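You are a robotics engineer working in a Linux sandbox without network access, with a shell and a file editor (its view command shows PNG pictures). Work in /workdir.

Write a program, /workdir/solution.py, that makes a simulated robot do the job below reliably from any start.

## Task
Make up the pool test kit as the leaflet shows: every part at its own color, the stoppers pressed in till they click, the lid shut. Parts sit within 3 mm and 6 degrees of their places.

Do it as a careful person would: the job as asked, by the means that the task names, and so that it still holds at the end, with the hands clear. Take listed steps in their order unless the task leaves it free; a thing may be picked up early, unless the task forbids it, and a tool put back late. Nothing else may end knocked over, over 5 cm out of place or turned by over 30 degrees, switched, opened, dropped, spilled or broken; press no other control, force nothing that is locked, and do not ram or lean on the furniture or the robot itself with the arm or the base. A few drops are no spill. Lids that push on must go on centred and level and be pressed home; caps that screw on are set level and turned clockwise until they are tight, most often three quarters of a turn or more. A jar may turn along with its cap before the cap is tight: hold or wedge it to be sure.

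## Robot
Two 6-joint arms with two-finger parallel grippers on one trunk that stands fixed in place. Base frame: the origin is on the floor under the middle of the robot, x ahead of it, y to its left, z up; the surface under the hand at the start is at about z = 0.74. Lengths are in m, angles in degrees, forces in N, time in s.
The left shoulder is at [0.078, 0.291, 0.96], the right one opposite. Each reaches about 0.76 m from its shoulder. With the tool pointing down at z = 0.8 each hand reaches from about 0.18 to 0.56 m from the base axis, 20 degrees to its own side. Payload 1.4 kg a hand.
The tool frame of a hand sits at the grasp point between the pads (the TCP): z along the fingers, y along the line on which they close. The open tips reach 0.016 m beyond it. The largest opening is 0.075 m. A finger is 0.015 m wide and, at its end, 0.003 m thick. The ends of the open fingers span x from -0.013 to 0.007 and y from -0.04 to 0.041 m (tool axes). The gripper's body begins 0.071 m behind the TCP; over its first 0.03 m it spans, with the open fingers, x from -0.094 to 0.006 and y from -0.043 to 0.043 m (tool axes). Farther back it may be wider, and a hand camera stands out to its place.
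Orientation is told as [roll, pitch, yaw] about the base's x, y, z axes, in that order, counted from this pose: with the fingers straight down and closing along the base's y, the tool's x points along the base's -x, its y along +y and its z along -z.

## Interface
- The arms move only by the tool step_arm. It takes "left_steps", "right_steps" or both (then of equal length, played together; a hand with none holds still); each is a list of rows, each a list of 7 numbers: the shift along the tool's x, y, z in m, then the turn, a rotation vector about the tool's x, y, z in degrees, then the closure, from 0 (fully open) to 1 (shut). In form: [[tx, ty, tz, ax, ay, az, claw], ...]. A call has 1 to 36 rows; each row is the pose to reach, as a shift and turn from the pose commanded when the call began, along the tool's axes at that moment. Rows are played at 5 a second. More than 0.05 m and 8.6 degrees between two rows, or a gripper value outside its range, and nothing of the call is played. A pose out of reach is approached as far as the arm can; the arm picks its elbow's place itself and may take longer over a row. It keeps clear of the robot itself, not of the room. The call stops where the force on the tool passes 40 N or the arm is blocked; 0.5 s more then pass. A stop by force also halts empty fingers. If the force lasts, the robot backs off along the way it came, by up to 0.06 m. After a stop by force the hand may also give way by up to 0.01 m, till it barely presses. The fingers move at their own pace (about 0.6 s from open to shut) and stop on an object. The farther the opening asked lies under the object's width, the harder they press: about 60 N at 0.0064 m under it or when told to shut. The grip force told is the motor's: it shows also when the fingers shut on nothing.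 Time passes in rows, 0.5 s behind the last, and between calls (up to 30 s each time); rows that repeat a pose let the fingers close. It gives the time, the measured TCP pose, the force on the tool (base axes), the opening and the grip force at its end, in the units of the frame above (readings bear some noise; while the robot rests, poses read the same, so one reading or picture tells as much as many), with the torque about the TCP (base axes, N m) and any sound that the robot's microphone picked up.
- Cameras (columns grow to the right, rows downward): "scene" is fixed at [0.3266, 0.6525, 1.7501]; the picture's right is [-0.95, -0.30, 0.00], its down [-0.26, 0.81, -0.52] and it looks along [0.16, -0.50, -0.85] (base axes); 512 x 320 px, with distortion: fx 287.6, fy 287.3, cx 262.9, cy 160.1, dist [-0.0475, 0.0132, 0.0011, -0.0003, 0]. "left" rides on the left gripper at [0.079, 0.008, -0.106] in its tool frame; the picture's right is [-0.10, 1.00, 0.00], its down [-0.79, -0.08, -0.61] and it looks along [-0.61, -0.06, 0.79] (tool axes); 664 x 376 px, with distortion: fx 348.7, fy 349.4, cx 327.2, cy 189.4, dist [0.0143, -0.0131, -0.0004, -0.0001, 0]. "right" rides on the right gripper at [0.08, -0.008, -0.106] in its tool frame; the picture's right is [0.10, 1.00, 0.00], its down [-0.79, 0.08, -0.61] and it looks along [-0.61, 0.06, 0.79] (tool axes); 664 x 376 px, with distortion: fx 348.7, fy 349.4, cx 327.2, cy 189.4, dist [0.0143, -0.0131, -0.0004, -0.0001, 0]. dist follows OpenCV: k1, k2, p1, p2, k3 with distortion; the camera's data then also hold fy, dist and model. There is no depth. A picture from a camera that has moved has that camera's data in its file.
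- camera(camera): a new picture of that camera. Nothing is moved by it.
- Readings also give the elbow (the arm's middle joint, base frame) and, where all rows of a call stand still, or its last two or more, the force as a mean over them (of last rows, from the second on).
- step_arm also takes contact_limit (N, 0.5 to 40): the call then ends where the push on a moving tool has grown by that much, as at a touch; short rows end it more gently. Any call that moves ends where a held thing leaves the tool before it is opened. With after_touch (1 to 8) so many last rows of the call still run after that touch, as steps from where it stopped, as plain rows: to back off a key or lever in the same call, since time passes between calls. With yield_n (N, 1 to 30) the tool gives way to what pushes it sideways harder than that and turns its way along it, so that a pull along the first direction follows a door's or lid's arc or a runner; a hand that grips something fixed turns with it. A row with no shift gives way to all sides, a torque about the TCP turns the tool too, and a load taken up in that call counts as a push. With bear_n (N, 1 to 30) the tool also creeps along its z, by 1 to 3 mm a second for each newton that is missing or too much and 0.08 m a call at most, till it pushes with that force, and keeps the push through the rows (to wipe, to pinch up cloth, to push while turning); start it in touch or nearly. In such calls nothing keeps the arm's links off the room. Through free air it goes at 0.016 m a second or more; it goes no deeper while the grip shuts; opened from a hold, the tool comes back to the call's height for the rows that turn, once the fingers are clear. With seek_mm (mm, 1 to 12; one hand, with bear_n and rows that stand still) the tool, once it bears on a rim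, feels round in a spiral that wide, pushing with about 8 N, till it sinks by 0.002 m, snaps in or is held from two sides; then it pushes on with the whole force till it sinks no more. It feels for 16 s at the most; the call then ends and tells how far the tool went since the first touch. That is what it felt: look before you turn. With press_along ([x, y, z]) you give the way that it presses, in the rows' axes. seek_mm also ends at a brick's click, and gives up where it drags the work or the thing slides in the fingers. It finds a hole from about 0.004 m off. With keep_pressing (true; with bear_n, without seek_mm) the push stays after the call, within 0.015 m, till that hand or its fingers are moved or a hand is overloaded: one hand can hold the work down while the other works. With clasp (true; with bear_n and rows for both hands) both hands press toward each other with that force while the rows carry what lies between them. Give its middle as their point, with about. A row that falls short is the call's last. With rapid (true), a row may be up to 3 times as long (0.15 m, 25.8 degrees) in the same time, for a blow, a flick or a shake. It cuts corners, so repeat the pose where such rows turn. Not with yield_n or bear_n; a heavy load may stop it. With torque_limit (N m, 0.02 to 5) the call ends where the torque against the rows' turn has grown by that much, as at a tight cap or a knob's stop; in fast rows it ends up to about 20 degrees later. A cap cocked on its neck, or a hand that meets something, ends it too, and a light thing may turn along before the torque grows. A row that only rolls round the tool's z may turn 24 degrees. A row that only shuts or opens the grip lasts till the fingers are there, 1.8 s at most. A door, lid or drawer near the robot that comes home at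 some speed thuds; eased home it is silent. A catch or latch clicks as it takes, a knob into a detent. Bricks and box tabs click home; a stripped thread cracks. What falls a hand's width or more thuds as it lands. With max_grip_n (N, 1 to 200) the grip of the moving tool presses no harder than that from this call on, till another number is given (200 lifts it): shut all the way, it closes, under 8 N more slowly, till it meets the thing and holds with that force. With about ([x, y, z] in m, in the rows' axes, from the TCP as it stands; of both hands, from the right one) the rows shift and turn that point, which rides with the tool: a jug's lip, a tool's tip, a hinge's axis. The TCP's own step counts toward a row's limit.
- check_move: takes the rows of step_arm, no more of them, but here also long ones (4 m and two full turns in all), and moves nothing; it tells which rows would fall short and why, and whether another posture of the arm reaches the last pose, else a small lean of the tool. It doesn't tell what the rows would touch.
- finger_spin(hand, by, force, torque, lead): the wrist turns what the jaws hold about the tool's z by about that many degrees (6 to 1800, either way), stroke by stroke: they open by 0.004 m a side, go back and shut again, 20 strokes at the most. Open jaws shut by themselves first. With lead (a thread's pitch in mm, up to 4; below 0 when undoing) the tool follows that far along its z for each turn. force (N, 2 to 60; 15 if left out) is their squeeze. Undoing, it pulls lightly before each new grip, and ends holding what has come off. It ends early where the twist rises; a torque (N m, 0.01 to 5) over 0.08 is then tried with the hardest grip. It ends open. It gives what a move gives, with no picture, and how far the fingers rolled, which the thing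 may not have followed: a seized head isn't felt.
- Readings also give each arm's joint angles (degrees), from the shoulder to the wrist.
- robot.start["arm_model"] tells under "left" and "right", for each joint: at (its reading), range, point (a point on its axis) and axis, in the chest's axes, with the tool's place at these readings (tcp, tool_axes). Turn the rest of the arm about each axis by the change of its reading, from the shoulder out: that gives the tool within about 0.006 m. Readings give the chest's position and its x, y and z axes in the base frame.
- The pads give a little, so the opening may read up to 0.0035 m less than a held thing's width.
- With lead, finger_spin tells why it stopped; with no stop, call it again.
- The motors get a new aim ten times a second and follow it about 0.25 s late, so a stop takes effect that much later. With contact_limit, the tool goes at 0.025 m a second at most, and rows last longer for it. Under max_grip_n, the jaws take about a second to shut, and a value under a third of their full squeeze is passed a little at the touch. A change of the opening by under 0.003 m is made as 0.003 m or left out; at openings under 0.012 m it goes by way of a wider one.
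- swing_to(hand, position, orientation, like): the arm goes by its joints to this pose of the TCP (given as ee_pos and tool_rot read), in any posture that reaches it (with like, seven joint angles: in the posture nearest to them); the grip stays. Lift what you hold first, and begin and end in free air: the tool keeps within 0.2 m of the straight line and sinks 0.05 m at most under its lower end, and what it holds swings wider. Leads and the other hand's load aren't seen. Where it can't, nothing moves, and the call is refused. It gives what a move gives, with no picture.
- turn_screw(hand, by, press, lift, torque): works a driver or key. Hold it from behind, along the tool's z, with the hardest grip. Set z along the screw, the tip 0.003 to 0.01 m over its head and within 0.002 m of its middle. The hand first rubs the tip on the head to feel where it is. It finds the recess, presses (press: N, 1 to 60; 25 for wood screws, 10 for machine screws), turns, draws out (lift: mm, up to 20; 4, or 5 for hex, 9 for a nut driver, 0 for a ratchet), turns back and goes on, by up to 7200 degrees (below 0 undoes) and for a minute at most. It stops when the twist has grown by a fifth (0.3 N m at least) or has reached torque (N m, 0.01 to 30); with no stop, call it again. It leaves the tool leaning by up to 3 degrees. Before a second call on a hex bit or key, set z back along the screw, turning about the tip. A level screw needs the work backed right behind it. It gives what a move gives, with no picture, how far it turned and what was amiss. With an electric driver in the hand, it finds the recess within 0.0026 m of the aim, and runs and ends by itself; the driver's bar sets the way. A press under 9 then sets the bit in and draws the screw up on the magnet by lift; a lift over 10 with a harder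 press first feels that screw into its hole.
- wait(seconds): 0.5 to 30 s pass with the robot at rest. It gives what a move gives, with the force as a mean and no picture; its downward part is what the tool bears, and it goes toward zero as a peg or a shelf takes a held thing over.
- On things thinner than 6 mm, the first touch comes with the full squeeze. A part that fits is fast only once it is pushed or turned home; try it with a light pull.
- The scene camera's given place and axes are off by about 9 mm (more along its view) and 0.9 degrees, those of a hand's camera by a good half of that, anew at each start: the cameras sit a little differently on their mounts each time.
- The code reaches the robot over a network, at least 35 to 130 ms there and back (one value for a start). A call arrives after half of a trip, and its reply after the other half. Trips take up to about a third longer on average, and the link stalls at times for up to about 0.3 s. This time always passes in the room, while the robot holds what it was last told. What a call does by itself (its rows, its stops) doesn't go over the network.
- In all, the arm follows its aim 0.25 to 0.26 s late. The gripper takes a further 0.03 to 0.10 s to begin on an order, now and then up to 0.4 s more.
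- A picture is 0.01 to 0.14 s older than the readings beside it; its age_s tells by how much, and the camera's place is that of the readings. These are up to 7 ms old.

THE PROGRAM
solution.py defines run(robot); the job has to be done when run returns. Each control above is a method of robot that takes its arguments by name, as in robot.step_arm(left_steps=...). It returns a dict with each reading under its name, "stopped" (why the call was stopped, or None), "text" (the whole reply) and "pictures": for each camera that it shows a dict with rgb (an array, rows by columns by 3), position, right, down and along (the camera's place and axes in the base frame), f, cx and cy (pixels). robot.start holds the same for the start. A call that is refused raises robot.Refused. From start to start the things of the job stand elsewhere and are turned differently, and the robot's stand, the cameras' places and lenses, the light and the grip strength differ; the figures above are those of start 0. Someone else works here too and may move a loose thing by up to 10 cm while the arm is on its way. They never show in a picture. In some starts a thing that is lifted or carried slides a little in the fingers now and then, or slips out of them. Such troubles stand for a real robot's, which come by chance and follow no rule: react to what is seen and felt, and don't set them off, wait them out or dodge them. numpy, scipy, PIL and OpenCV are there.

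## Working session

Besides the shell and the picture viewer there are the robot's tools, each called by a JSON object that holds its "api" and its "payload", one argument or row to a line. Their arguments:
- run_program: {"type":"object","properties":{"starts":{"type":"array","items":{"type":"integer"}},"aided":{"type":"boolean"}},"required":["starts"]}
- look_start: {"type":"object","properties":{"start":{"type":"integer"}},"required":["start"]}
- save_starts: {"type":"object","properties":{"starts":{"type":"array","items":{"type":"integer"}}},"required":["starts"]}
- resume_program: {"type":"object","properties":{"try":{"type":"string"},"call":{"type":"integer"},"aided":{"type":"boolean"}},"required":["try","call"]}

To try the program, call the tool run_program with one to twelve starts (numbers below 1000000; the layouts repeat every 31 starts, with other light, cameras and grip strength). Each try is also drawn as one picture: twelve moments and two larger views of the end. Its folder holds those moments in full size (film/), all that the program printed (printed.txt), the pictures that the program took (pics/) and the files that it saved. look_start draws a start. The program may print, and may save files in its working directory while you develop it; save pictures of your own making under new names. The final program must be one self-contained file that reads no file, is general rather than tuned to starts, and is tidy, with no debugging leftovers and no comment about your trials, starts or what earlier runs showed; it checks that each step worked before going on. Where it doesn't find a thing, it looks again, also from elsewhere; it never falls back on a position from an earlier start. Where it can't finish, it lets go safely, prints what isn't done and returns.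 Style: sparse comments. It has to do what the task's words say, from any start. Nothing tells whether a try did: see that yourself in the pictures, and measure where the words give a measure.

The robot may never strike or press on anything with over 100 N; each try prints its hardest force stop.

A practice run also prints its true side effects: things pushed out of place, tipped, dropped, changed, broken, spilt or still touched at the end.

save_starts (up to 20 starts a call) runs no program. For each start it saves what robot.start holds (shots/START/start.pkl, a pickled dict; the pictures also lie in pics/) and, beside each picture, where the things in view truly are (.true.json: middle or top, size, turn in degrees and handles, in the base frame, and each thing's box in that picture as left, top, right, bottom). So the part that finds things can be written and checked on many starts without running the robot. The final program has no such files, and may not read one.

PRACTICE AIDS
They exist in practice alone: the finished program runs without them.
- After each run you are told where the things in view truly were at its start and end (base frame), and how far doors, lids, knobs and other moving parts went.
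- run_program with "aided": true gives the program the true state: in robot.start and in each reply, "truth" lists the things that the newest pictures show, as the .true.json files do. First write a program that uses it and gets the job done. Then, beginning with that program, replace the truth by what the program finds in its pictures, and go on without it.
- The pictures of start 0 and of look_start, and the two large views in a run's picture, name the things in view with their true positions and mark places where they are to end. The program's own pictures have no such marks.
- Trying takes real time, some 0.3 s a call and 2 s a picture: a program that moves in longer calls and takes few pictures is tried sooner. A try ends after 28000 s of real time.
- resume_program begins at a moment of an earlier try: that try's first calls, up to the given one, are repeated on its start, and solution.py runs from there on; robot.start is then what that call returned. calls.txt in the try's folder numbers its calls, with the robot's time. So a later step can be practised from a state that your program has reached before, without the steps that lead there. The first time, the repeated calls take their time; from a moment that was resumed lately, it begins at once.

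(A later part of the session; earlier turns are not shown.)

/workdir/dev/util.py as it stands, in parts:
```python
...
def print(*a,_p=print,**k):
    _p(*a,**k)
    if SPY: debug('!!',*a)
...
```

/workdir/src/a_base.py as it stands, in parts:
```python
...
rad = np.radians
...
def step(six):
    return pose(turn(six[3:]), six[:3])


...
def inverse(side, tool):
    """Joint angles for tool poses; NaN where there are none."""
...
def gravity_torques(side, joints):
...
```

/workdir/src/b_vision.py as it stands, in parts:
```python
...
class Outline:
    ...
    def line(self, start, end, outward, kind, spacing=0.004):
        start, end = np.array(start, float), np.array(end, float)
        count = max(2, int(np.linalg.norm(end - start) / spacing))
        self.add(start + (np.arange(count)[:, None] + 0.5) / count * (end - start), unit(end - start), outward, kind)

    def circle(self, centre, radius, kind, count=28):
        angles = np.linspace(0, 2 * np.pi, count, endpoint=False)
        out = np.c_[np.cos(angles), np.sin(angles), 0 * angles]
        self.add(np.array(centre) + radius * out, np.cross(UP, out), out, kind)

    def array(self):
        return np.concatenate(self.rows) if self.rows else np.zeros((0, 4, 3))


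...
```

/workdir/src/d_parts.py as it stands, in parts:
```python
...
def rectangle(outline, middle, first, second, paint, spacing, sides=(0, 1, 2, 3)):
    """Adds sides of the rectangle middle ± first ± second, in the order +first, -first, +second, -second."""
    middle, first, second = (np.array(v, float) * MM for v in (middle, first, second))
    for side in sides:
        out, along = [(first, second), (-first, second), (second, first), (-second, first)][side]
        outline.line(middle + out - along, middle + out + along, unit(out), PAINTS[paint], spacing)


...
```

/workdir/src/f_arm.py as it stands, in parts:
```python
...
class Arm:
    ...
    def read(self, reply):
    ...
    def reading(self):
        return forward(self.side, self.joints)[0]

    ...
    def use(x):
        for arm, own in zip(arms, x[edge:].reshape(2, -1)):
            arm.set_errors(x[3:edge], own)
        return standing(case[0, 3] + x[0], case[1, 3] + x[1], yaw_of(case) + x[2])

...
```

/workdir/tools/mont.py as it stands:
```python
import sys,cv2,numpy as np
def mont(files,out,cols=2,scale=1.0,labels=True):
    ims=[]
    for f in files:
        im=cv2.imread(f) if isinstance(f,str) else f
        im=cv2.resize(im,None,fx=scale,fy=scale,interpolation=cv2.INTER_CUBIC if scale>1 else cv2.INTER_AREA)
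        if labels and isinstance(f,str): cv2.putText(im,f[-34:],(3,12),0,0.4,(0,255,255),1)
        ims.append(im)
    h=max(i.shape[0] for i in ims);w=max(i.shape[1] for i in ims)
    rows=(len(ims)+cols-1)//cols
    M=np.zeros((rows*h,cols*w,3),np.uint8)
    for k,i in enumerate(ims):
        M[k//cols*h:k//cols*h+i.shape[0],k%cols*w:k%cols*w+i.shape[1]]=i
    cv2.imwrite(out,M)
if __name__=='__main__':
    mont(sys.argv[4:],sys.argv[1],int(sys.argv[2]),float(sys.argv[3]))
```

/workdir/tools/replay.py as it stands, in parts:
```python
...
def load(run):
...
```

```bash
cd /workdir && cat src/d_parts.py | sed -n 1,250p
```

```text
# ---------------------------------------------------------------- the parts

# Each paint's log red and log blue over green, and its usual log brightness, with the plate as white.
PAINTS = {
    'black': (0.04, -0.03, 3.85), 'blue': (-0.43, 0.55, 5.0), 'brown': (0.4, -0.38, 4.6),
    'green': (-0.72, -0.53, 4.9), 'orange': (0.64, -0.85, 5.25), 'pink': (0.56, 0.19, 5.25),
    'purple': (0.39, 0.66, 4.95), 'red': (1.05, -0.1, 5.15), 'yellow': (0.19, -1.25, 5.25),
    'teal': (-0.79, -0.02, 4.9), 'grey': (0.04, -0.04, 4.75), 'white': (0.03, -0.04, 5.25),
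    'clear': (-0.01, -0.03, 5.25), 'glaring red': (0.42, 0.0, 5.6), 'glaring yellow': (0.05, -0.4, 5.8)}


def likeness(logs, paint):
    paint = np.asarray(paint, np.float32)
    u, v = logs[..., 0] - logs[..., 1], logs[..., 2] - logs[..., 1]
    depth = np.hypot(paint[..., 0], paint[..., 1])
    share = np.clip((u * paint[..., 0] + v * paint[..., 1]) / depth ** 2, 0.6, 1.12)
    tint = ((u - share * paint[..., 0]) ** 2 + (v - share * paint[..., 1]) ** 2) / (0.06 + 0.06 * depth) ** 2
    brightest = np.maximum(np.maximum(logs[..., 0], logs[..., 1]), logs[..., 2])
    light = np.maximum(abs(brightest - paint[..., 2]) - 0.4 - np.minimum(depth, 0.7) / 2, 0) / 0.2
    return np.exp(-0.5 * (tint + light ** 2))


def edge_rating(inside, outside, contrast, paints):
    telling = np.clip(np.hypot(paints[..., 0], paints[..., 1]) / 0.4, 0.2, 0.9)
    return likeness(inside, paints) * (1 - telling * likeness(outside, paints)) * contrast / (contrast + 0.15)


def paint_edge(logs, centres, paints):
    """Rates steps at which an edge's own paint gives way to anything else."""
    contrast = np.linalg.norm(logs[:, centres + 3] - logs[:, centres - 3], axis=2)
    return edge_rating(logs[:, centres - 6], logs[:, centres + 6], contrast, paints[:, None])


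class Part:
    """A loose part; its frame lies in the middle of its underside, z up."""

    round, stands, clicks, snug = True, True, False, False
    foot, squeeze = 0.0, 40
    skews, glares = (), (False,)
    # How far above its seat it may be let go, and the cost of that.
    drops = ((0.0, 0), (0.011, 2.5))

    def __init__(self, name):
        self.name, self.pose = name, None
        self.lost, self.sought, self.sunk, self.placed = True, False, False, False
        self.host = self.seat = None
        self.faint = 0.08 * (name in ('white', 'tube', 'black', 'block'))

    def stances(self, spacing=10):
        """The ways it can rest on the table."""
        yaws = rad(np.arange(0, 360, spacing))
        upright = [standing(0, 0, yaw, self.foot) for yaw in ([0] if self.round else yaws)]
        lying = [standing(0, 0, yaw, self.half[1]) @ pose(turn([roll, 0, 0])) @ shift(z=-self.height / 2)
                 for yaw in yaws for roll in rad([90] if self.round else [90, -90])]
        return upright, lying


class Turned(Part):
    """A round part made of sections: bottom, top, bottom radius and top radius in mm, and paint."""

    def __init__(self, name, sections, holds):
        super().__init__(name)
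        self.holds = [(0, (0, 0, height * MM), width * MM, cost) for height, width, cost in holds]
        self.sections = [(*np.array(section[:4]) * MM, section[4]) for section in sections]
        self.height = self.sections[-1][1]
        self.half = np.full(2, max(section[2] for section in self.sections))
        painted = [s for s in self.sections if s[4] not in (None, 'clear') and s[1] - s[0] > 0.005]
        self.probes = [(0.6 * (s[2] + s[3]) / 2 * np.array([x, y, 0]) + (s[0] + s[1]) / 2 * UP, s[4])
                       for s in painted for x, y in ((1, 0), (0, 1), (-1, 0), (0, -1))]

    def solids(self, frame):
        return [solid(frame, (-r0, -r0, z0), (r0, r0, z1), True) for z0, z1, r0, _, _ in self.sections]

    def spheres(self):
        return np.array([(0, 0, z, r0) for z0, z1, r0, _, _ in self.sections
                         for z in np.arange(max(z0, r0), min(z1, self.height - 0.6 * r0), 0.6 * r0)]
                        + [(0, 0, self.height / 2, self.half[0])])

    def outline(self, eye, spacing, glare):
        outline, distance, bearing = Outline(), np.hypot(*eye[:2]) + 1e-6, np.arctan2(eye[1], eye[0])

        def ring(angles):
            return np.c_[np.cos(bearing + angles), np.sin(bearing + angles), 0 * angles]

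        for k, (z0, z1, r0, r1, paint) in enumerate(self.sections):
            if paint is None:
                continue
            slope = (r1 - r0) / (z1 - z0)
            limit = np.arccos(np.clip((r0 + slope * (eye[2] - z0)) / distance, -1, 1))
            if 0.3 < limit < 2.8:
                for out in ring(np.array([limit, -limit])):
                    outline.line(r0 * out + z0 * UP, r1 * out + z1 * UP, out, PAINTS[paint], spacing)
            count = int(2 * np.pi * r0 / spacing / 1.5)
            angles = (np.arange(count) + 0.5) / count * 2 * np.pi - np.pi
            for z, radius, way, beside in ((z0, r0, -1, k - 1), (z1, r1, 1, k + 1)):
                other = self.sections[beside] if 0 <= beside < len(self.sections) else None
                joined = other is not None and other[2 + (way < 0)] > radius - 0.0015
                if way * (eye[2] - z) > 0 and not joined:
                    out = ring(angles[abs(angles) > limit + 0.1])
                    outline.add(radius * out + z * UP, np.cross(UP, out), out, PAINTS[paint])
                elif not (joined and (other[4] == paint or paint == 'clear')):
                    out = ring(angles[abs(angles) < limit - 0.25])
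                    outline.add(radius * out + z * UP, np.cross(UP, out), way * UP, PAINTS[paint])
        rows = outline.array()
        wider = [solid(np.eye(4), (-s[2], -s[2], s[0]), (s[2], s[2], s[1]), True) for s in self.sections]
        shown = np.ones(len(rows), bool)
        for piece, section in zip(wider, self.sections):
            narrower = np.hypot(*rows[:, 0, :2].T) < section[2] - 0.002
            beyond = (rows[:, 0, 2] - section[0]) * (eye[2] - section[0]) < 1e-9
            shown &= ~(narrower & beyond) | unhidden(eye, rows[:, 0], [piece])
        return rows[shown]


def rectangle(outline, middle, first, second, paint, spacing, sides=(0, 1, 2, 3)):
    """Adds sides of the rectangle middle ± first ± second, in the order +first, -first, +second, -second."""
    middle, first, second = (np.array(v, float) * MM for v in (middle, first, second))
    for side in sides:
        out, along = [(first, second), (-first, second), (second, first), (-second, first)][side]
        outline.line(middle + out - along, middle + out + along, unit(out), PAINTS[paint], spacing)


def box_edges(outline, eye, half, height, paint, spacing):
    """Adds the edges of a box that stand out against what lies behind it."""
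    half, middle = np.r_[half, height / 2], height / 2 * UP
    for a, b in ((0, 1), (0, 2), (1, 2)):
        for sa, sb in itertools.product((1, -1), repeat=2):
            first, second, along = sa * np.eye(3)[a], sb * np.eye(3)[b], np.eye(3)[3 - a - b] * half
            if ((eye - middle) @ first > half[a]) != ((eye - middle) @ second > half[b]):
                point = middle + (first + second) * half
                outline.line(point - along, point + along, unit(first + second), PAINTS[paint], spacing)


class Slide(Part):
    round, foot, height, half = False, 0.006, 0.088, np.array([0.011, 0.002])
    stands, snug, squeeze = False, True, 60
    drops = (0.006, 0), (0.014, 1), (0.022, 2), (0.03, 3.5)
    holds = [(yaw, (0, 0, 0.08), 0.004, 0) for yaw in (0, 180)] + [(yaw, (0, 0, 0.08), 0.022, 1) for yaw in (90, -90)]

    def __init__(self, paint):
        super().__init__(f'{paint} slide')
        self.paint = paint
        self.probes = [(np.array([x, 0, z]), paint) for x in (-0.008, 0, 0.008) for z in (0.034, 0.074)]

    def solids(self, frame):
        return [solid(frame, (*-self.half, 0), (*self.half, self.height))]

    def spheres(self):
        radius = max(self.half[1], 0.005)
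        return np.array([(x, 0, z, radius) for x in np.linspace(radius - self.half[0], self.half[0] - radius, 7)
                         for z in np.linspace(radius, self.height - radius, 6)])

    def outline(self, eye, spacing, glare):
        outline = Outline()
        box_edges(outline, eye, self.half, self.height, self.paint, spacing)
        return outline.array()


class Block(Slide):
    """The clear comparator block, its yellow end toward +x."""

    foot, height, half = 0.0, 0.08, np.array([0.056, 0.014])
    stands, snug, drops = True, False, ((0.0, 0),)
    skews, glares = (12, -12, 24, -24, 36, -36), (False, True)
    holds = [(yaw, (x, 0, 0.068), 0.028, abs(x) / 0.015) for yaw in (0, 180) for x in (0, -0.02, 0.02, -0.04, 0.04)]

    def __init__(self):
        Part.__init__(self, 'block')
        self.probes = [(np.array([sign * x, y, 0.078]), paint) for sign, paint in ((1, 'yellow'), (-1, 'red'))
                       for x in (0.008, 0.022, 0.036, 0.05) for y in (-0.0125, 0.0125)]

    def outline(self, eye, spacing, glare):
        outline = Outline()
        for (x, paint), y in itertools.product(((29, 'yellow'), (-29, 'red')), (1, -1)):
            side, top = y * eye[1] > self.half[1], eye[2] > self.height
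            if side:
                rectangle(outline, (x, 14 * y, 73), (27, 0, 0), (0, 0, 7), paint, spacing,
                          (0, 1, 3, 2)[:4 - (top and not glare)])
            if top:
                rectangle(outline, (x, 12 * y, 80), (27, 0, 0), (0, 2 * y, 0), 'glaring ' * glare + paint, spacing,
                          (0, 1, 3, 2)[:4 - side])
        return outline.array()


class Rack(Part):
    """The stand, known by the stirrer and the slides that are still in it."""

    round, height, half = False, 0.025, np.array([0.076, 0.021])

    def __init__(self, parts):
        super().__init__('rack')
        self.members = {parts[name]: shift(x, 0, parts[name].foot)
                        for name, x in (('stirrer', 0.05), ('red slide', 0), ('yellow slide', -0.05))}

    @property
    def probes(self):
        return [(apply(place, point), paint) for part, place in self.members.items() for point, paint in part.probes]

    solids = Slide.solids

    def outline(self, eye, spacing, glare):
        rows = np.concatenate([part.outline(eye - place[:3, 3], spacing, glare) + np.outer([1, 0, 0, 0], place[:3, 3])
                               for part, place in self.members.items()])
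        return rows[rows[:, 0, 2] > self.height + 0.002]


def bottle(name):
    return Turned(name, [(0, 5.2, 13, 13, None), (5.2, 49, 13.2, 13.2, name), (49, 58.3, 13, 10.4, None),
                         (58.3, 71, 10.4, 10.4, name), (71, 83, 10.4, 8.45, name), (83, 85, 8.45, 7.2, name)],
                  [(42, 26, 0), (66, 21, 2.5)])


def large_bottle(name):
    if name == 'white':
        body = [(0, 1, 17, 18, name), (1, 64, 18, 18, name), (64, 67, 18, 16, name), (67, 70.7, 16, 12.8, None)]
    else:
        body = [(0, 7, 18, 18, None), (7, 61.4, 18, 18, name), (61.4, 70.7, 18, 12.8, None)]
    return Turned(name, body + [(70.7, 83, 12.8, 12.8, name), (83, 94, 12.8, 10.9, name), (94, 96, 10.9, 9.3, name)],
                  [(49, 36, 0), (78, 26, 2.5)])


def stopper(paint):
    radius = 12.9 if paint == 'teal' else 12
    part = Turned(f'{paint} stopper', [(0, 7.5, radius - 4, radius - 4, paint), (7.5, 20.8, radius, radius, paint),
                                       (20.8, 22, radius, radius - 1.2, paint)], [(20, 2 * radius, 0), (23, 2 * radius, 0.8)])
    part.clicks, part.snug, part.squeeze, part.drops = True, True, 60, ((0.0, 0),)
    return part


def make_parts():
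    """All parts, in the leaflet's order."""
    stirrer = Turned('stirrer', [(0, 65, 3.8, 3.8, 'grey'), (65, 70, 3.8, 6.8, 'grey'), (70, 91, 6.8, 6.8, 'grey')], [(82, 14, 0)])
    stirrer.foot, stirrer.stands, stirrer.snug, stirrer.squeeze = 0.006, False, True, 60
    tube = Turned('tube', [(0, 51.5, 12.5, 12.5, 'clear'), (51.5, 65.3, 12.6, 12.6, 'teal'), (65.3, 75, 12.5, 12.5, 'clear'),
                           (75, 76, 12.3, 12.3, 'white')], [(64, 25, 0)])
    parts = [*map(bottle, ('yellow', 'black', 'orange', 'red')), *map(large_bottle, ('white', 'brown')),
             *map(bottle, ('purple', 'blue', 'green', 'pink')), stirrer, tube, stopper('teal'), Block(),
             Slide('yellow'), Slide('red'), stopper('yellow'), stopper('red')]
    parts = {part.name: part for part in parts}
    for name, part in parts.items():
        well = {'stirrer': 'grey', 'tube': 'teal'}.get(name, name)
        if well in WELLS:
            part.seat, part.depth = shift(*well_centre(well, FLOOR)), PLATE - FLOOR
    block = parts['block']
    block.seat, block.depth = standing(*POCKET, rad(-90), FLOOR), POCKET_TOP - FLOOR
    for name, host, x, z in (('teal stopper', 'tube', 0, 68), ('yellow slide', 'block', 14.5, 8),
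                             ('red slide', 'block', -14.5, 8), ('yellow stopper', 'block', 40, 72),
                             ('red stopper', 'block', -40, 72)):
        part = parts[name]
        part.host, part.seat, part.depth = parts[host], shift(x * MM, 0, z * MM), parts[host].height - z * MM
        part.depth -= 0.0015 * part.clicks
```

```bash
cd /workdir && cat tools/mv.py tools/replay.py tools/lg.sh tools/tr.py tools/ov.py; cat dev/x5.py
```

```text
from replay import *
run,lo,hi=sys.argv[1],int(sys.argv[2]),int(sys.argv[3]);j,pics,L=job(run,lo);a=j.arms[sys.argv[4]=='r'];drop=float(sys.argv[5])*1e-3;first=None
for n,k,kw,r in L['moves']:
    if lo<=n<=hi:
        a.read(r);T=a.tool()
        if first is None: first=T;tip=apply(inv(T),T[:3,3]-drop*UP)
        rows=kw.get(a.name+'_steps');d=T[:3,:3]@np.array(rows[-1][:3])*1e3 if rows else np.zeros(3)
        print(n,k[:4],len(rows or []),'cmd',d.round(1),'tcp',((T[:3,3]-first[:3,3])*1e3).round(1),'tip',((apply(T,tip)-apply(first,tip))*1e3).round(1),'F',a.force,*[str(v)[:90] for kk,v in r.items() if 'reach' in kk])
import sys,pickle,types,importlib
sys.path.insert(0,'/workdir');sys.path.insert(0,'/workdir/tools')
import solution as S
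from solution import *
from mont import mont
def load(run):
    L=pickle.load(open(f'/workdir/runs/{run}/log.pkl','rb'))
    robot=types.SimpleNamespace(start=L['start'])
    b=Bench(robot)
    if L.get('errors'):
        for a,e in zip(b.arms,L['errors']): a.base,a.sag,a.zeros,a.lens=e[:4]
    b.case=L.get('case')
    for e in L['log']:
        a=b.arms[e['h']=='right'];a.read(e['r']);d=dict(e['pic']);d['rgb']=cv2.imdecode(d['rgb'],1)
        p=Picture(d,a);p.n=e['n'];b.pictures.append(p)
    if b.case is not None: b.balance_colours()
    return b,L
def bgr(p): return np.ascontiguousarray(np.clip(p.rgb[...,::-1],0,255).astype(np.uint8))
def job(run,n=None):
    """Job as at the last mark <= n, and the run's pictures by call number."""
    L=pickle.load(open(f'/workdir/runs/{run}/log.pkl','rb'))
    j=Job(types.SimpleNamespace(start=L['start']));ms=sorted(L['marks'])
    restore(j,pickle.loads(L['marks'][max([m for m in ms if m<=(n or 0)] or ms[:1])]));pics={}
    for e in L['log']:
        a=j.arms[e['h']=='right'];a.read(e['r']);d=dict(e['pic']);d['rgb']=cv2.imdecode(d['rgb'],1)
        pics[e['n']]=Picture(d,a);pics[e['n']].truth=e.get('truth')
    return j,pics,L
#!/bin/bash
# lg.sh run from to (line numbers)
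f=/workdir/runs/$1/debug.txt; [ -f $f ] || f=/workdir/runs/$1/printed.txt
sed -n "$2,$3p" $f | sed -E 's/\[ +/[/g; s/ +/ /g; s/ [0-9]+s\]/]/; s/\{\}//; s/(\.[0-9])[0-9]([] ])/\1\2/g' | cut -c1-${4:-150}
import pickle,sys
L=pickle.load(open(f'/workdir/runs/{sys.argv[1]}/log.pkl','rb'));last=None
for e in L['log']:
    if int(sys.argv[3])<=e['n']<=int(sys.argv[4]):
        for t in e['truth'] or []:
            if sys.argv[2] in t['name'] and (sys.argv[2]!='lid' or 'kit' in t['name']):
                o={k:v for k,v in t.items() if k in('centre','tilt','turn','yaw','foot_top_z','now')}
                if o!=last: print(e['n'],t['name'],*o.values())
                last=o
import sys,cv2,glob,numpy as np
from mont import mont
run=sys.argv[1];x0,y0,x1,y1=map(int,sys.argv[2].split(','));cols=int(sys.argv[3]);out=[]
for k in sys.argv[4:]:
    r=run
    if ':' in k: r,k=k.split(':')
    for f in sorted(glob.glob(f'/workdir/runs/{r}/d0*{k}*.jpg'))[:1]:
        im=cv2.imread(f)[y0:y1,x0:x1].copy();s=min(1,1320/cols/im.shape[1]);im=cv2.resize(im,None,fx=s,fy=s,interpolation=cv2.INTER_AREA);cv2.putText(im,k,(2,14),0,.5,(0,0,255));out.append(im)
mont(out,'/workdir/v/m.png',cols)
def run(robot):
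    spy,j=resumed(robot,'010_start7',86)
    a=j.arms[1];yaw=yaw_of(j.case)
    def at(deg,back=0):
        return pose(tool_axes(yaw,rad(np.interp(deg,[0,40,110],[38,45,45]))),apply(lid_frame(j.case,rad(deg)),np.array([-.179,0,.009])))@shift(0,0,-.009-back)
    def lid():
        for cam in('scene','left','right'):
            for t in spy.camera(camera=cam)['truth']:
                if 'kit lid' in t['name']:
                    c=t['centre'];d=np.degrees(np.arctan2(c[2]-.786,.477-c[0]))-27.1;debug('lid',d,t);return d
    try:
        a.set_gap(.075);j.carry(a,at(110,.08))
        deg=110;lid()
        for nxt in(65,50,30,12,0):
            a.glide([at(deg,.03),at(deg)]);a.settle(at(deg),.002);a.set_gap(0,max_grip_n=15);debug('gap',a.gap)
            a.glide([at(d) for d in np.linspace(deg,nxt,2+int(abs(deg-nxt)/3))[1:]],touching=True);debug(nxt,a.miss(at(nxt))*1e3,a.force,a.gap,extras(a.reply));draw('pull',a.look(),[])
            a.push(0);a.set_gap(.075);debug(extras(a.reply));a.glide([at(nxt,.02)]);debug(extras(a.reply))
            a.read(spy.wait(seconds=4));debug(extras(a.reply));draw('free',a.look(),[]);deg=lid()
            if deg is None or deg<10: break
            deg=min(deg,110)
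        a.set_gap(0);top=pose(tool_axes(yaw+.4,rad(5)),apply(j.case,np.array([-.06,0,.046+.066+.016])))
        a.glide([shift(z=.1)@a.tool(),shift(z=.07)@top,shift(z=.025)@top]);lid();draw('top',a.look(),[])
        for h in(.015,.005,-.005,-.015,-.025,-.035,-.045):
            a.glide([shift(z=h)@top],.006,touching=True);debug(h,a.miss(top)*1e3,a.force,extras(a.reply))
        a.push(0);a.glide([shift(z=.06)@top]);draw('end',a.look(),[]);lid()
    finally: finish(spy,j)
```

```bash
cd /workdir && grep -v " case " runs/023_start5/debug.txt | sed -n '40,200p' | cut -c1-170 | grep -v "held\|host"
```

```text
[133 61s]  done 0.798 [(72, np.int64(89))] [ 1.54  0.33 -1.27 -8.29  4.48  0.01] true [0.492, -0.142, 0.792] tilt 0 z [0.744, 0.84]
[133 63s]  plan 0.212 entry 0.008 own 0.0 station 0 1
[133 63s] brown right tilt 15.0 0.036 lid False open 0.06
[136 63s]  seen 0.858 103 [ 1.78 -1.66  0.07  1.34  1.68  0.18]
[140 63s]  seen 0.863 107 [ 0.68  0.69 -0.64  2.25  1.19  0.52]
[141 63s]  gap 35.0 34.9 [ 0.6 -0.1  1.1]
[144 64s]  plan 0.535 entry 0.0 own 0.0 station 0 1
[148 64s]  rel [-1.14 -1.75 46.44 -8.79  5.16 -5.8 ]
[152 64s]  rel [-0.05  0.96 29.51 -0.55 12.64  1.9 ]
[156 64s]  dab (0, 0) [ 1.02  1.21 -3.16] [ 1.   0.1 -0.5]
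[157 64s]  dab (0, 0) [ 1.44  1.5  -2.41] [0.6 1.4 0.3]
[158 64s]  dab (-1.5, 0) [ 1.65  1.79 -1.6 ] [ 0.2  0.5 -1.3]
[159 64s]  dab (1.5, 0) [-0.35 -0.27 -2.3 ] [ 1.6  0.9 -0.9]
[160 64s]  dab (0, 1.3) [-0.45  0.67 -1.57] [-3.3 -0.9  0.1]
[161 64s]  dab (0, -1.3) [ 0.73  0.28 -1.38] [-0.1  0.4 -0.5]
[162 64s]  dab (-3, 0) [ 2.1   1.89 -0.52] [-0.4 -0.6 -0.7]
[163 64s]  dab (3, 0) [-2.67 -2.41 -3.57] [-0.1  1.  -0.3]
[164 64s]  down [-2.96 -2.73 -0.49] [-0.9  1.7  1. ]
[169 64s]  done 0.595 [(41, np.int64(69))] [-0.36 -0.8   1.21  9.63 -1.87  0.04] true [0.491, -0.091, 0.792] tilt 0 z [0.744, 0.84]
[169 68s]  plan 0.26 entry 0.023 own 0.0 station 0 1
[169 68s] purple left tilt 20.0 0.026 lid False open 0.05
[173 68s]  seen 0.804 86 [ 1.84 -1.91 -0.32  1.08  0.81 -0.21]
[176 68s]  seen 0.789 86 [ 0.2   0.17 -0.27 -1.25  1.17  0.95]
[177 68s]  gap 24.8 33.7 [ 0.3 -0.7  1.2]
[180 69s]  plan 0.038 entry 0.0 own 0.0 station 0 1
[184 69s]  rel [ 0.43  1.3  49.05  2.07 -6.84  0.71]
[188 70s]  rel [ 0.38  1.16 31.57  0.68  1.8   0.01]
[190 70s]  dab (0, 0) [ 0.    0.29 -8.05] [ 0.5 -0.5  0.8]
[191 70s]  down [-0.39  0.42  0.56] [ 2.2 -0.5  2.2]
[196 70s]  done 0.841 [(55, np.int64(64))] [-0.42  0.29  1.77 -3.16 -3.4   0.  ] true [0.442, -0.045, 0.786] tilt 0 z [0.744, 0.829]
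[196 71s]  plan 0.024 entry 0.006 own 0.0 station 0 1
[196 71s] stirrer right tilt 30.0 0.014 lid False open 0.038
[200 71s]  seen 0.795 62 [-3.64 -0.09  0.03 -4.81  7.58 -0.04]
[203 71s]  seen 0.829 63 [ 0.67 -0.25 -0.04  2.35 -3.45 -0.1 ]
[204 71s]  gap 12.2 59.1 [-2.2  0.3 -0.7]
[207 72s]  plan 0.018 entry 0.0 own 0.0 station 0 1
[210 72s]  watcher 0.326 0.667 [-0.08  0.25  0.1 ]
[214 72s]  side 0.921 58 -0.038 [ 0.85 -0.03 -0.24  0.7   7.63 -0.  ]
[214 72s]  rel [  1.3   -2.13  47.21 -12.66  -0.67   1.66]
[221 73s]  side 0.898 53 -0.035 [ 0.76  0.04  0.25  0.78 -3.77  0.  ]
[221 73s]  rel [-0.53  1.42 30.95  0.23 -1.47  2.22]
[223 73s]  dab (0, 0) [ 0.46  0.24 -7.35] [-0.8  0.3  0.5]
[224 73s]  down [-1.02 -0.6   2.13] [-1.7 -0.2  3.3]
[231 74s]  done 0.789 [(39, np.int64(52)), (44, np.int64(52))] [  0.38   0.54  -0.49  12.71 -75.93  -0.3 ] true [0.437, -0.141, 0.79] tilt 5 z [0.743, 0.837]
[231 75s]  plan 5.399 entry 5.383 own 0.0 station 0 1
[231 75s] tube right tilt 30.0 0.025 lid True open 0.049
[236 75s]  tab 0.05 18
[237 75s]  led 0.05 [ 0.12  0.97 -1.42] [0.6 0.3 0.1] {}
[240 75s]  seen 0.542 64 [ 0.38  3.73 -0.41  0.83  2.07  0.99]
[243 75s]  seen 0.424 53 [ 2.66 -0.32 -0.79  2.58 -1.08 -2.74]
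[244 75s]  gap 24.1 34.5 [-3.  -0.5 -0.3]
[249 76s]  raised 0.05 [ 0.08  1.26 -0.62] [-1.5  1.4 -1. ] {}
[252 76s]  released 
[253 76s]  plan 0.05 entry 0.0 own 0.0 station 0 1
[257 76s]  rel [  3.08  -1.04  48.66  -2.2  -14.9   -0.59]
[262 77s]  rel [ 0.55  0.16 32.52  2.17 -1.22  2.41]
[264 77s]  dab (0, 0) [ 0.85  0.99 -6.95] [ 0.1  0.1 -0.1]
[265 77s]  down [-2.52 -1.62  0.9 ] [-0.6  0.5  3.1]
[270 77s]  done 0.829 [(65, np.int64(77))] [ 0.44  0.6   0.8  -6.82 16.34 -0.01] true [0.441, -0.09, 0.782] tilt 0 z [0.744, 0.82]
[270 84s]  plan 1.274 entry 0.036 own 0.8 station 0 1
[270 84s] teal stopper right tilt 15.0 0.026 lid False open 0.05
[273 85s]  seen 0.963 26 [ 3.36  1.16  0.18 -0.1  -0.02  0.01]
[276 85s]  seen 0.846 33 [ 0.64 -0.21  0.16 -0.12 -0.16  0.11]
[277 85s]  gap 24.1 59.5 [0.4 1.2 0.5]
[280 85s]  plan 0.132 entry 0.0 own 0.0 station 0 1
[283 85s]  watcher 0.806 1.0 [-0.15  0.19  0.08]
[285 86s]  slid 0.769 20 [   6.5     0.42   -4.07    4.72 -212.87    0.68]
[287 87s]  side 0.351 13 -0.084 [ -7.48  -0.23   1.49  -4.18 227.53   0.51]
[287 87s]  rel [   3.81   -2.29   24.69   -3.88 -208.85   -2.92]
[292 88s]  side 0.412 14 0.086 [   0.86   -0.2     1.3    -4.49 -114.37   -0.26]
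[292 88s]  rel [-1.37  0.21 13.92  9.28  5.85  1.04]
[294 88s]  dab (0, 0) [ 0.16  0.93 -4.74] [4.6 3.1 1.5]
[295 88s]  down [ 0.74 -0.49 -1.21] [5.2 2.3 4.9]
[296 88s]  press 0.02 [ 0.64  0.91 -0.07] [ 5.6  2.4 11. ] 
[297 88s]  press 0.028 [ 0.78 -0.03  0.36] [ 4.4  2.9 13.2] 
[298 88s]  press 0.036 [ 0.63 -0.11  0.55] [ 3.6  2.1 14.9] 
[299 88s]  press 0.044 [ 0.29 -0.58  1.05] [ 2.5  1.4 17.5] 
[300 88s]  press 0.052 [-0.05 -0.73  1.39] [ 1.8  1.5 20.2] 
[301 88s]  press 0.06 [-0.25 -0.6   2.  ] [-0.4  0.5 21.6] 
[302 88s]  press 0.068 [-0.6  -1.36  2.5 ] [ 0.1 -0.2 24.9] 
[303 88s]  press 0.076 [-11.98  -8.13  10.87] [-2.7 -1.4 23.2] snap
[306 89s]  plan 0.667 entry 0.413 own 0.0 station 0 1
[306 89s] block right tilt 15.0 0.028 lid False open 0.052
[310 89s]  seen 0.983 228 [-3.82  2.4  -1.6  -0.1   0.57 -6.41]
[314 90s]  seen 0.996 231 [-2.   -0.29  0.19 -1.2   7.06  2.42]
[315 90s]  gap 27.9 59.5 [-0.3 -0.7  1. ]
[318 90s]  plan 0.254 entry 0.0 own 0.0 station 0 1
[322 90s]  rel [-1.1  -1.36 40.45  3.18 -1.3   1.13]
[325 90s]  rel [-1.06 -1.26 27.14  1.5  -1.74  3.39]
[327 90s]  dab (0, 0) [ 1.46 -0.6  -2.49] [1.1 0.6 3. ]
[328 90s]  dab (0, 0) [ 0.84 -0.7  -2.56] [2.  1.4 2.7]
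[329 90s]  dab (-1.5, 0) [ 0.72  0.39 -2.24] [1.6 1.4 3. ]
[330 90s]  dab (1.5, 0) [-0.84 -2.48 -2.61] [4.3 3.4 4.2]
[331 90s]  dab (0, 1.3) [-1.88 -1.99 -2.88] [1.7 2.2 3.1]
[332 90s]  dab (0, -1.3) [ 1.24  0.31 -2.22] [0.2 0.6 1.6]
[333 90s]  dab (-3, 0) [ 3.83  4.69 -1.64] [1.5 1.1 1.8]
[334 90s]  dab (3, 0) [-1.62 -2.77 -2.53] [3.3 4.2 4. ]
[337 91s]  watcher 0.254 0.667 [-0.25  0.09  0.16]
[341 91s]  side 0.735 75 0.127 [  2.96   0.34   3.39   1.41 -14.43  -1.71]
[341 91s]  rel [  8.25  -2.84  31.96   0.88 -19.13  -3.38]
[348 92s]  side 0.785 73 0.166 [  2.12  -0.55   2.48 -11.37 -10.68   0.28]
[348 92s]  rel [-0.02  2.27 27.78  6.74  0.48 -0.38]
[352 92s]  dab (0, 0) [ 1.85  2.17 -2.99] [0.  2.  1.1]
[353 92s]  dab (0, 0) [ 1.73  1.93 -5.28] [-0.4  0.5 -0.4]
[354 92s]  down [-2.32 -2.09  1.71] [-1.2  1.   0.7]
[361 93s]  done 0.89 [(218, np.int64(261)), (214, np.int64(223))] [ 0.44  0.47 -0.17 -6.5   0.   -1.57] true [0.388, -0.026, 0.784] tilt 0 z [0.744, 0.824]
[361 93s]  plan 2.256 entry 0.047 own 1.0 station 0 1
[361 93s] yellow slide right tilt 30.0 0.022 lid False open 0.046
[365 93s]  seen 0.871 74 [  0.23  -1.28  -1.08   8.26   1.57 -53.93]
[368 93s]  seen 0.963 78 [-1.82  3.58 -0.51 14.4   1.77  7.85]
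[370 93s]  gap 20.7 59.2 [-1.7 -0.2  0.4]
[373 93s]  plan 0.318 entry 0.0 own 0.0 station 0 1
[376 94s]  watcher 0.87 1.0 [-0.03  0.23  0.06]
[380 94s]  side 0.866 71 -0.685 [  1.9   -1.45  -0.94 -10.81   2.14  69.48]
[380 94s]  rel [ 1.35  0.71 86.3  -1.53 -7.16 31.56]
[386 95s]  side 0.901 73 -0.686 [ 2.46 -1.91  0.8  -4.43 -0.54 69.82]
[386 95s]  rel [ 0.43 -0.67 73.73 -4.8   1.3  18.13]
[389 95s]  dab (0, 0) [ 1.13  0.93 -3.49] [0.3 2.2 4.2]
[390 95s]  dab (0, 0) [ 0.49  0.33 -3.47] [1.4 2.3 4.3]
[391 95s]  dab (-1.5, 0) [ 1.89  0.29 -3.76] [0.4 1.8 3.6]
[392 95s]  down [-1.53 -0.56 -3.52] [-0.4  0.2  0.8]
[399 96s]  done 0.77 [(15, np.int64(27)), (29, np.int64(29))] [-0.54 -0.32 -1.96  2.01  1.38 49.72] true [0.387, -0.039, 0.796] tilt 0 z [0.752, 0.84]
[399 97s]  plan 4.754 entry 0.029 own 1.0 station 0 1
[399 97s] red slide right tilt 30.0 0.022 lid False open 0.046
```

```bash
cd /workdir && cat > tools/jq.py <<'EOF'
from replay import *
def chain(run):
    L=pickle.load(open(f'/workdir/runs/{run}/log.pkl','rb'))
    rb=types.SimpleNamespace(start=L['start']);arms={n:Arm(rb,n) for n in('left','right')};out=[]
    for n,k,kw,r in L['moves']:
        for name,a in arms.items():
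            rows=kw.get(name+'_steps');q0=a.joints;aim0=a.aim;a.read(r)
            if rows:
                aims=np.array([a.aim@step(np.r_[w[:3],rad(w[3:6])]) for w in rows]);a.aim=aims[-1] if not r['stopped'] else a.reading()
                out.append(dict(n=n,name=name,side=a.side,q0=q0,c0=inverse(a.side,aim0),c=inverse(a.side,aims),q=a.joints,F=a.force,aim=aims[-1],read=a.reading(),r=r,kw=kw))
            elif k=='wait' : out.append(dict(n=n,name=name,side=a.side,q0=q0,c0=inverse(a.side,aim0),c=inverse(a.side,a.aim[None]),q=a.joints,F=a.force,aim=a.aim,read=a.reading(),r=r,kw=None))
    return out
if __name__=='__main__':
    for e in chain(sys.argv[1]):
        if int(sys.argv[2])<=e['n']<=int(sys.argv[3]) and e['name'][0]==sys.argv[4]:
            d=np.degrees
            print(e['n'],len(e['c']) if e['kw'] else 'w','lag',d(e['c'][-1]-e['q']),'last',d(e['c'][-1]-e['c'][max(-len(e['c']),-5)]).round(1),'xyz',((e['aim']-e['read'])[:3,3]*1e3).round(1),e['F'], d(e['q']).round(0) if e['n']==int(sys.argv[2]) else '')
EOF
cd tools; python3 jq.py 023_start5 146 168 r; python3 jq.py 023_start0 336 347 r
```

```text
146 6 lag [ 0.11  0.24 -0.05 -0.24  0.06 -0.22] last [ 0.1  1.4  5.2 -6.6  0.2 -0.1] xyz [ 0.4  1.2 -1.6] [0.4 0.7 0.4] [ 25.  46. -21.  53.  10. -33.]
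147 w lag [ 0.1   0.21  0.01 -0.31  0.09 -0.22] last [0. 0. 0. 0. 0. 0.] xyz [ 0.5  1.2 -1.6] [ 0.1  1.2 -0.6] 
149 2 lag [ 0.04 -0.21  0.47 -0.71  0.23 -0.28] last [0. 0. 0. 0. 0. 0.] xyz [ 0.6  1.2 -0.3] [0.6 0.7 0.4] 
150 2 lag [ 0.04 -0.32  0.2  -0.49  0.08 -0.13] last [0. 0. 0. 0. 0. 0.] xyz [1.4 1.2 1.8] [-0.5  0.  -1.4] 
151 w lag [ 0.04 -0.33  0.21 -0.5   0.08 -0.14] last [0. 0. 0. 0. 0. 0.] xyz [1.4 1.1 1.8] [-0.4 -0.1 -0.8] 
153 2 lag [-0.14 -0.63  0.1  -0.31  0.29 -0.25] last [0. 0. 0. 0. 0. 0.] xyz [2.3 0.6 4.6] [ 1.7  0.2 -0.5] 
154 2 lag [-0.16 -0.87  0.16 -0.32  0.43 -0.28] last [0. 0. 0. 0. 0. 0.] xyz [2.5 0.8 6.3] [-0.6  0.1 -0.6] 
155 2 lag [-0.12 -1.    0.24 -0.5   0.25 -0.35] last [0. 0. 0. 0. 0. 0.] xyz [3.1 0.9 7. ] [-0.6 -0.2 -1.7] 
156 6 lag [-0.17 -0.13  0.16 -0.5   0.25 -0.31] last [ 0.   0.6  1.  -1.6 -0.   0. ] xyz [ 1.9 -0.1  0.5] [ 1.   0.1 -0.5] 
157 8 lag [-0.2  -0.08  0.23 -0.41  0.23 -0.32] last [ 0.   0.6  1.  -1.6 -0.   0. ] xyz [ 1.3 -0.8 -0.2] [0.6 1.4 0.3] 
158 8 lag [-0.16  0.15 -0.01 -0.29  0.24 -0.29] last [ 0.   0.6  1.  -1.6 -0.   0. ] xyz [ 1.3 -0.3 -1. ] [ 0.2  0.5 -1.3] 
159 8 lag [-0.26  0.08 -0.04 -0.16  0.27 -0.38] last [ 0.   0.7  1.  -1.6 -0.   0. ] xyz [ 1.5 -1.1 -0.4] [ 1.6  0.9 -0.9] 
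160 8 lag [-0.17  0.03  0.23 -0.46  0.23 -0.19] last [ 0.   0.7  1.  -1.6 -0.   0. ] xyz [ 1.  -0.5 -1.1] [-3.3 -0.9  0.1] 
161 8 lag [-0.31  0.13  0.08 -0.38  0.28 -0.43] last [ 0.   0.6  1.  -1.6 -0.   0. ] xyz [ 1.8 -1.4 -1.3] [-0.1  0.4 -0.5] 
162 8 lag [-0.13  0.17  0.2  -0.54  0.22 -0.15] last [ 0.   0.6  1.  -1.6 -0.   0. ] xyz [ 1.  -0.1 -2.1] [-0.4 -0.6 -0.7] 
163 8 lag [-0.29 -0.04 -0.09 -0.24  0.3  -0.39] last [ 0.   0.7  1.  -1.6 -0.   0. ] xyz [ 2.3 -0.8  0.8] [-0.1  1.  -0.3] 
164 6 lag [-0.17  0.44 -0.28  0.33  0.08 -0.35] last [-0.1  1.7  1.  -2.4  0.  -0.1] xyz [-0.1 -1.6 -2.3] [-0.9  1.7  1. ] 
165 2 lag [-0.   -0.54 -0.02 -0.23 -0.04 -0.2 ] last [0. 0. 0. 0. 0. 0.] xyz [2.5 0.8 4.4] [ 3.7  0.7 -0.5] 
166 2 lag [-0.09 -0.46 -0.01  0.02 -0.01 -0.21] last [0. 0. 0. 0. 0. 0.] xyz [ 1.6 -0.3  3.7] [ 1.3  0.7 -1. ] 
167 9 lag [-0.32 -0.46 -0.2   0.09  0.1  -0.06] last [-0.6 -2.8 -2.   4.9  0.2 -0.6] xyz [ 2.  -1.6  4.4] [ 5.4  2.2 -0.6] 
168 w lag [-0.16 -0.45 -0.25  0.14  0.11 -0.1 ] last [0. 0. 0. 0. 0. 0.] xyz [ 1.5 -0.5  4.5] [ 0.1  1.1 -0.6] 
336 w lag [-0.05 -0.41 -0.51 -0.99  0.7   0.21] last [0. 0. 0. 0. 0. 0.] xyz [3.5 4.7 9.9] [-0.7  0.2 -1.6] [ 40.  45.  -6.  10.  38. -35.]
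338 2 lag [ 0.08 -0.28 -0.62 -1.12  0.6   0.13] last [0. 0. 0. 0. 0. 0.] xyz [3.5 6.  9.5] [-5.6 -5.2 -0.7] 
339 6 lag [ 0.02  0.3  -0.48 -0.85  0.35 -0.2 ] last [ 0.   1.   0.5 -1.5 -0.   0. ] xyz [2.7 3.6 2.3] [-0.6  0.1  1.5] 
340 8 lag [ 0.05  0.11 -0.24 -0.75  0.23 -0.22] last [ 0.   1.   0.5 -1.5 -0.   0. ] xyz [1.9 2.8 2.3] [0.  0.1 0.4] 
341 8 lag [ 0.12 -0.08  0.14 -1.13  0.11 -0.08] last [ 0.   1.   0.5 -1.5 -0.   0. ] xyz [1.2 2.9 2.5] [-1.1  0.5  1. ] 
342 8 lag [-0.15 -0.2   0.63 -1.45  0.22 -0.14] last [ 0.   1.   0.5 -1.5 -0.   0. ] xyz [2.1 0.4 1.4] [1.  1.9 0.4] 
343 8 lag [-0.04 -0.15  0.25 -0.49  0.11 -0.12] last [ 0.   1.   0.5 -1.5 -0.   0. ] xyz [0.6 0.3 1.1] [1.4 1.2 0. ] 
344 8 lag [-0.18  0.24  0.25 -1.81  0.12 -0.13] last [ 0.   1.   0.5 -1.5 -0.   0. ] xyz [4.3 1.6 0.2] [0.3 0.6 1.2] 
345 8 lag [-0.08  0.34  0.   -1.58  0.31 -0.12] last [ 0.   1.   0.5 -1.5 -0.   0. ] xyz [3.3 2.8 0.6] [-1.8 -2.   0.2] 
346 8 lag [-0.19  0.07  0.45 -1.48  0.41 -0.38] last [ 0.   1.   0.5 -1.5 -0.   0. ] xyz [2.5 0.8 0.2] [-2.3 -1.5  1.5] 
347 2 lag [-0.1  -0.23 -0.54 -1.29  0.7   0.11] last [0. 0. 0. 0. 0. 0.] xyz [4.6 5.  9. ] [-1.6 -1.4 -1.3] 
```

```bash
cd /workdir/tools && cat > hy.py <<'EOF'
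from jq import *
import matplotlib; matplotlib.use('Agg'); import matplotlib.pyplot as plt
runs=sys.argv[1:]
fig,ax=plt.subplots(len(runs)*2,6,figsize=(16,2.4*2*len(runs)))
for ri,run in enumerate(runs):
  E=chain(run)
  for ai,name in enumerate(('left','right')):
    mine=[e for e in E if e['name']==name and e['kw']]
    for j in range(6):
        X=[];Y=[];G=[]
        for e in mine:
            if not np.isfinite(e['c']).all() or abs(e['F'][2])>2.5: continue
            c=np.r_[e['c0'][j],e['c'][:,j]];d=np.diff(c)
            k=len(d)-1
            while k>0 and abs(d[k])<1e-6: k-=1
            s=np.sign(d[k]);t=0
            while k>=0 and d[k]*s>=-1e-6: t+=d[k];k-=1
            X.append(np.degrees(t));Y.append(np.degrees(c[-1]-e['q'][j]));G.append(gravity_torques(e['side'],e['q'])[j])
        X=np.array(X);ax[ri*2+ai,j].scatter(np.sign(X)*np.log10(1+abs(X)*3),Y,c=G,s=6);ax[ri*2+ai,j].set_ylim(-1.6,1.6);ax[ri*2+ai,j].grid()
plt.tight_layout();plt.savefig('/workdir/v/m.png',dpi=80)
EOF
rm -f ../v/m.png; python3 hy.py 022_start7 023_start5
```

```text
Traceback (most recent call last):
  File "/workdir/tools/hy.py", line 2, in <module>
    import matplotlib; matplotlib.use('Agg'); import matplotlib.pyplot as plt
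    ^^^^^^^^^^^^^^^^^
ModuleNotFoundError: No module named 'matplotlib'
```

```bash
cd /workdir/tools && cat > plot.py <<'EOF'
import cv2,numpy as np
def scatter(X,Y,C=None,xl=None,yl=None,size=(260,200),title='',line=False):
    X,Y=np.array(X,float),np.array(Y,float);w,h=size
    xl=xl or (np.nanmin(X),np.nanmax(X)+1e-9);yl=yl or (np.nanmin(Y),np.nanmax(Y)+1e-9)
    im=np.full((h,w,3),255,np.uint8)
    px=lambda x:int((x-xl[0])/(xl[1]-xl[0])*(w-1));py=lambda y:int((yl[1]-y)/(yl[1]-yl[0])*(h-1))
    cv2.line(im,(px(0),0),(px(0),h),(200,200,200));cv2.line(im,(0,py(0)),(w,py(0)),(200,200,200))
    cols=np.zeros((len(X),3),int) if C is None else cv2.applyColorMap(np.uint8(255*(np.array(C)-np.min(C))/(np.ptp(C)+1e-9))[None],cv2.COLORMAP_JET)[0]
    last=None
    for x,y,c in zip(X,Y,cols):
        if np.isfinite(x+y):
            p=(px(x),py(y));cv2.circle(im,p,1+(not line),tuple(map(int,c)),-1)
            if line and last: cv2.line(im,last,p,tuple(map(int,c)))
            last=p
    cv2.rectangle(im,(0,0),(w-1,h-1),(0,0,0));cv2.putText(im,f'{title} x{xl[0]:.2g}..{xl[1]:.2g} y{yl[0]:.2g}..{yl[1]:.2g}',(2,10),0,.33,(0,0,0))
    return im
EOF
cat > hy.py <<'EOF'
from jq import *
from plot import scatter
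runs=sys.argv[1:];ims=[]
for ri,run in enumerate(runs):
  E=chain(run)
  for ai,name in enumerate(('left','right')):
    mine=[e for e in E if e['name']==name and e['kw']]
    for j in range(6):
        X=[];Y=[];G=[]
        for e in mine:
            if not np.isfinite(e['c']).all() or abs(e['F'][2])>2.5: continue
            c=np.r_[e['c0'][j],e['c'][:,j]];d=np.diff(c)
            k=len(d)-1
            while k>0 and abs(d[k])<1e-6: k-=1
            s=np.sign(d[k]);t=0
            while k>=0 and d[k]*s>=-1e-6: t+=d[k];k-=1
            X.append(np.degrees(t));Y.append(np.degrees(c[-1]-e['q'][j]));G.append(gravity_torques(e['side'],e['q'])[j])
        X=np.array(X);ims.append(scatter(np.sign(X)*np.log10(1+abs(X)*3),Y,G,(-2.5,2.5),(-1.6,1.6),(240,200),f'{name[0]}{j+1}'))
mont(ims,'/workdir/v/m.png',6)
EOF
rm -f ../v/m.png; python3 hy.py 022_start7 023_start5
```

```text
(no output)
```

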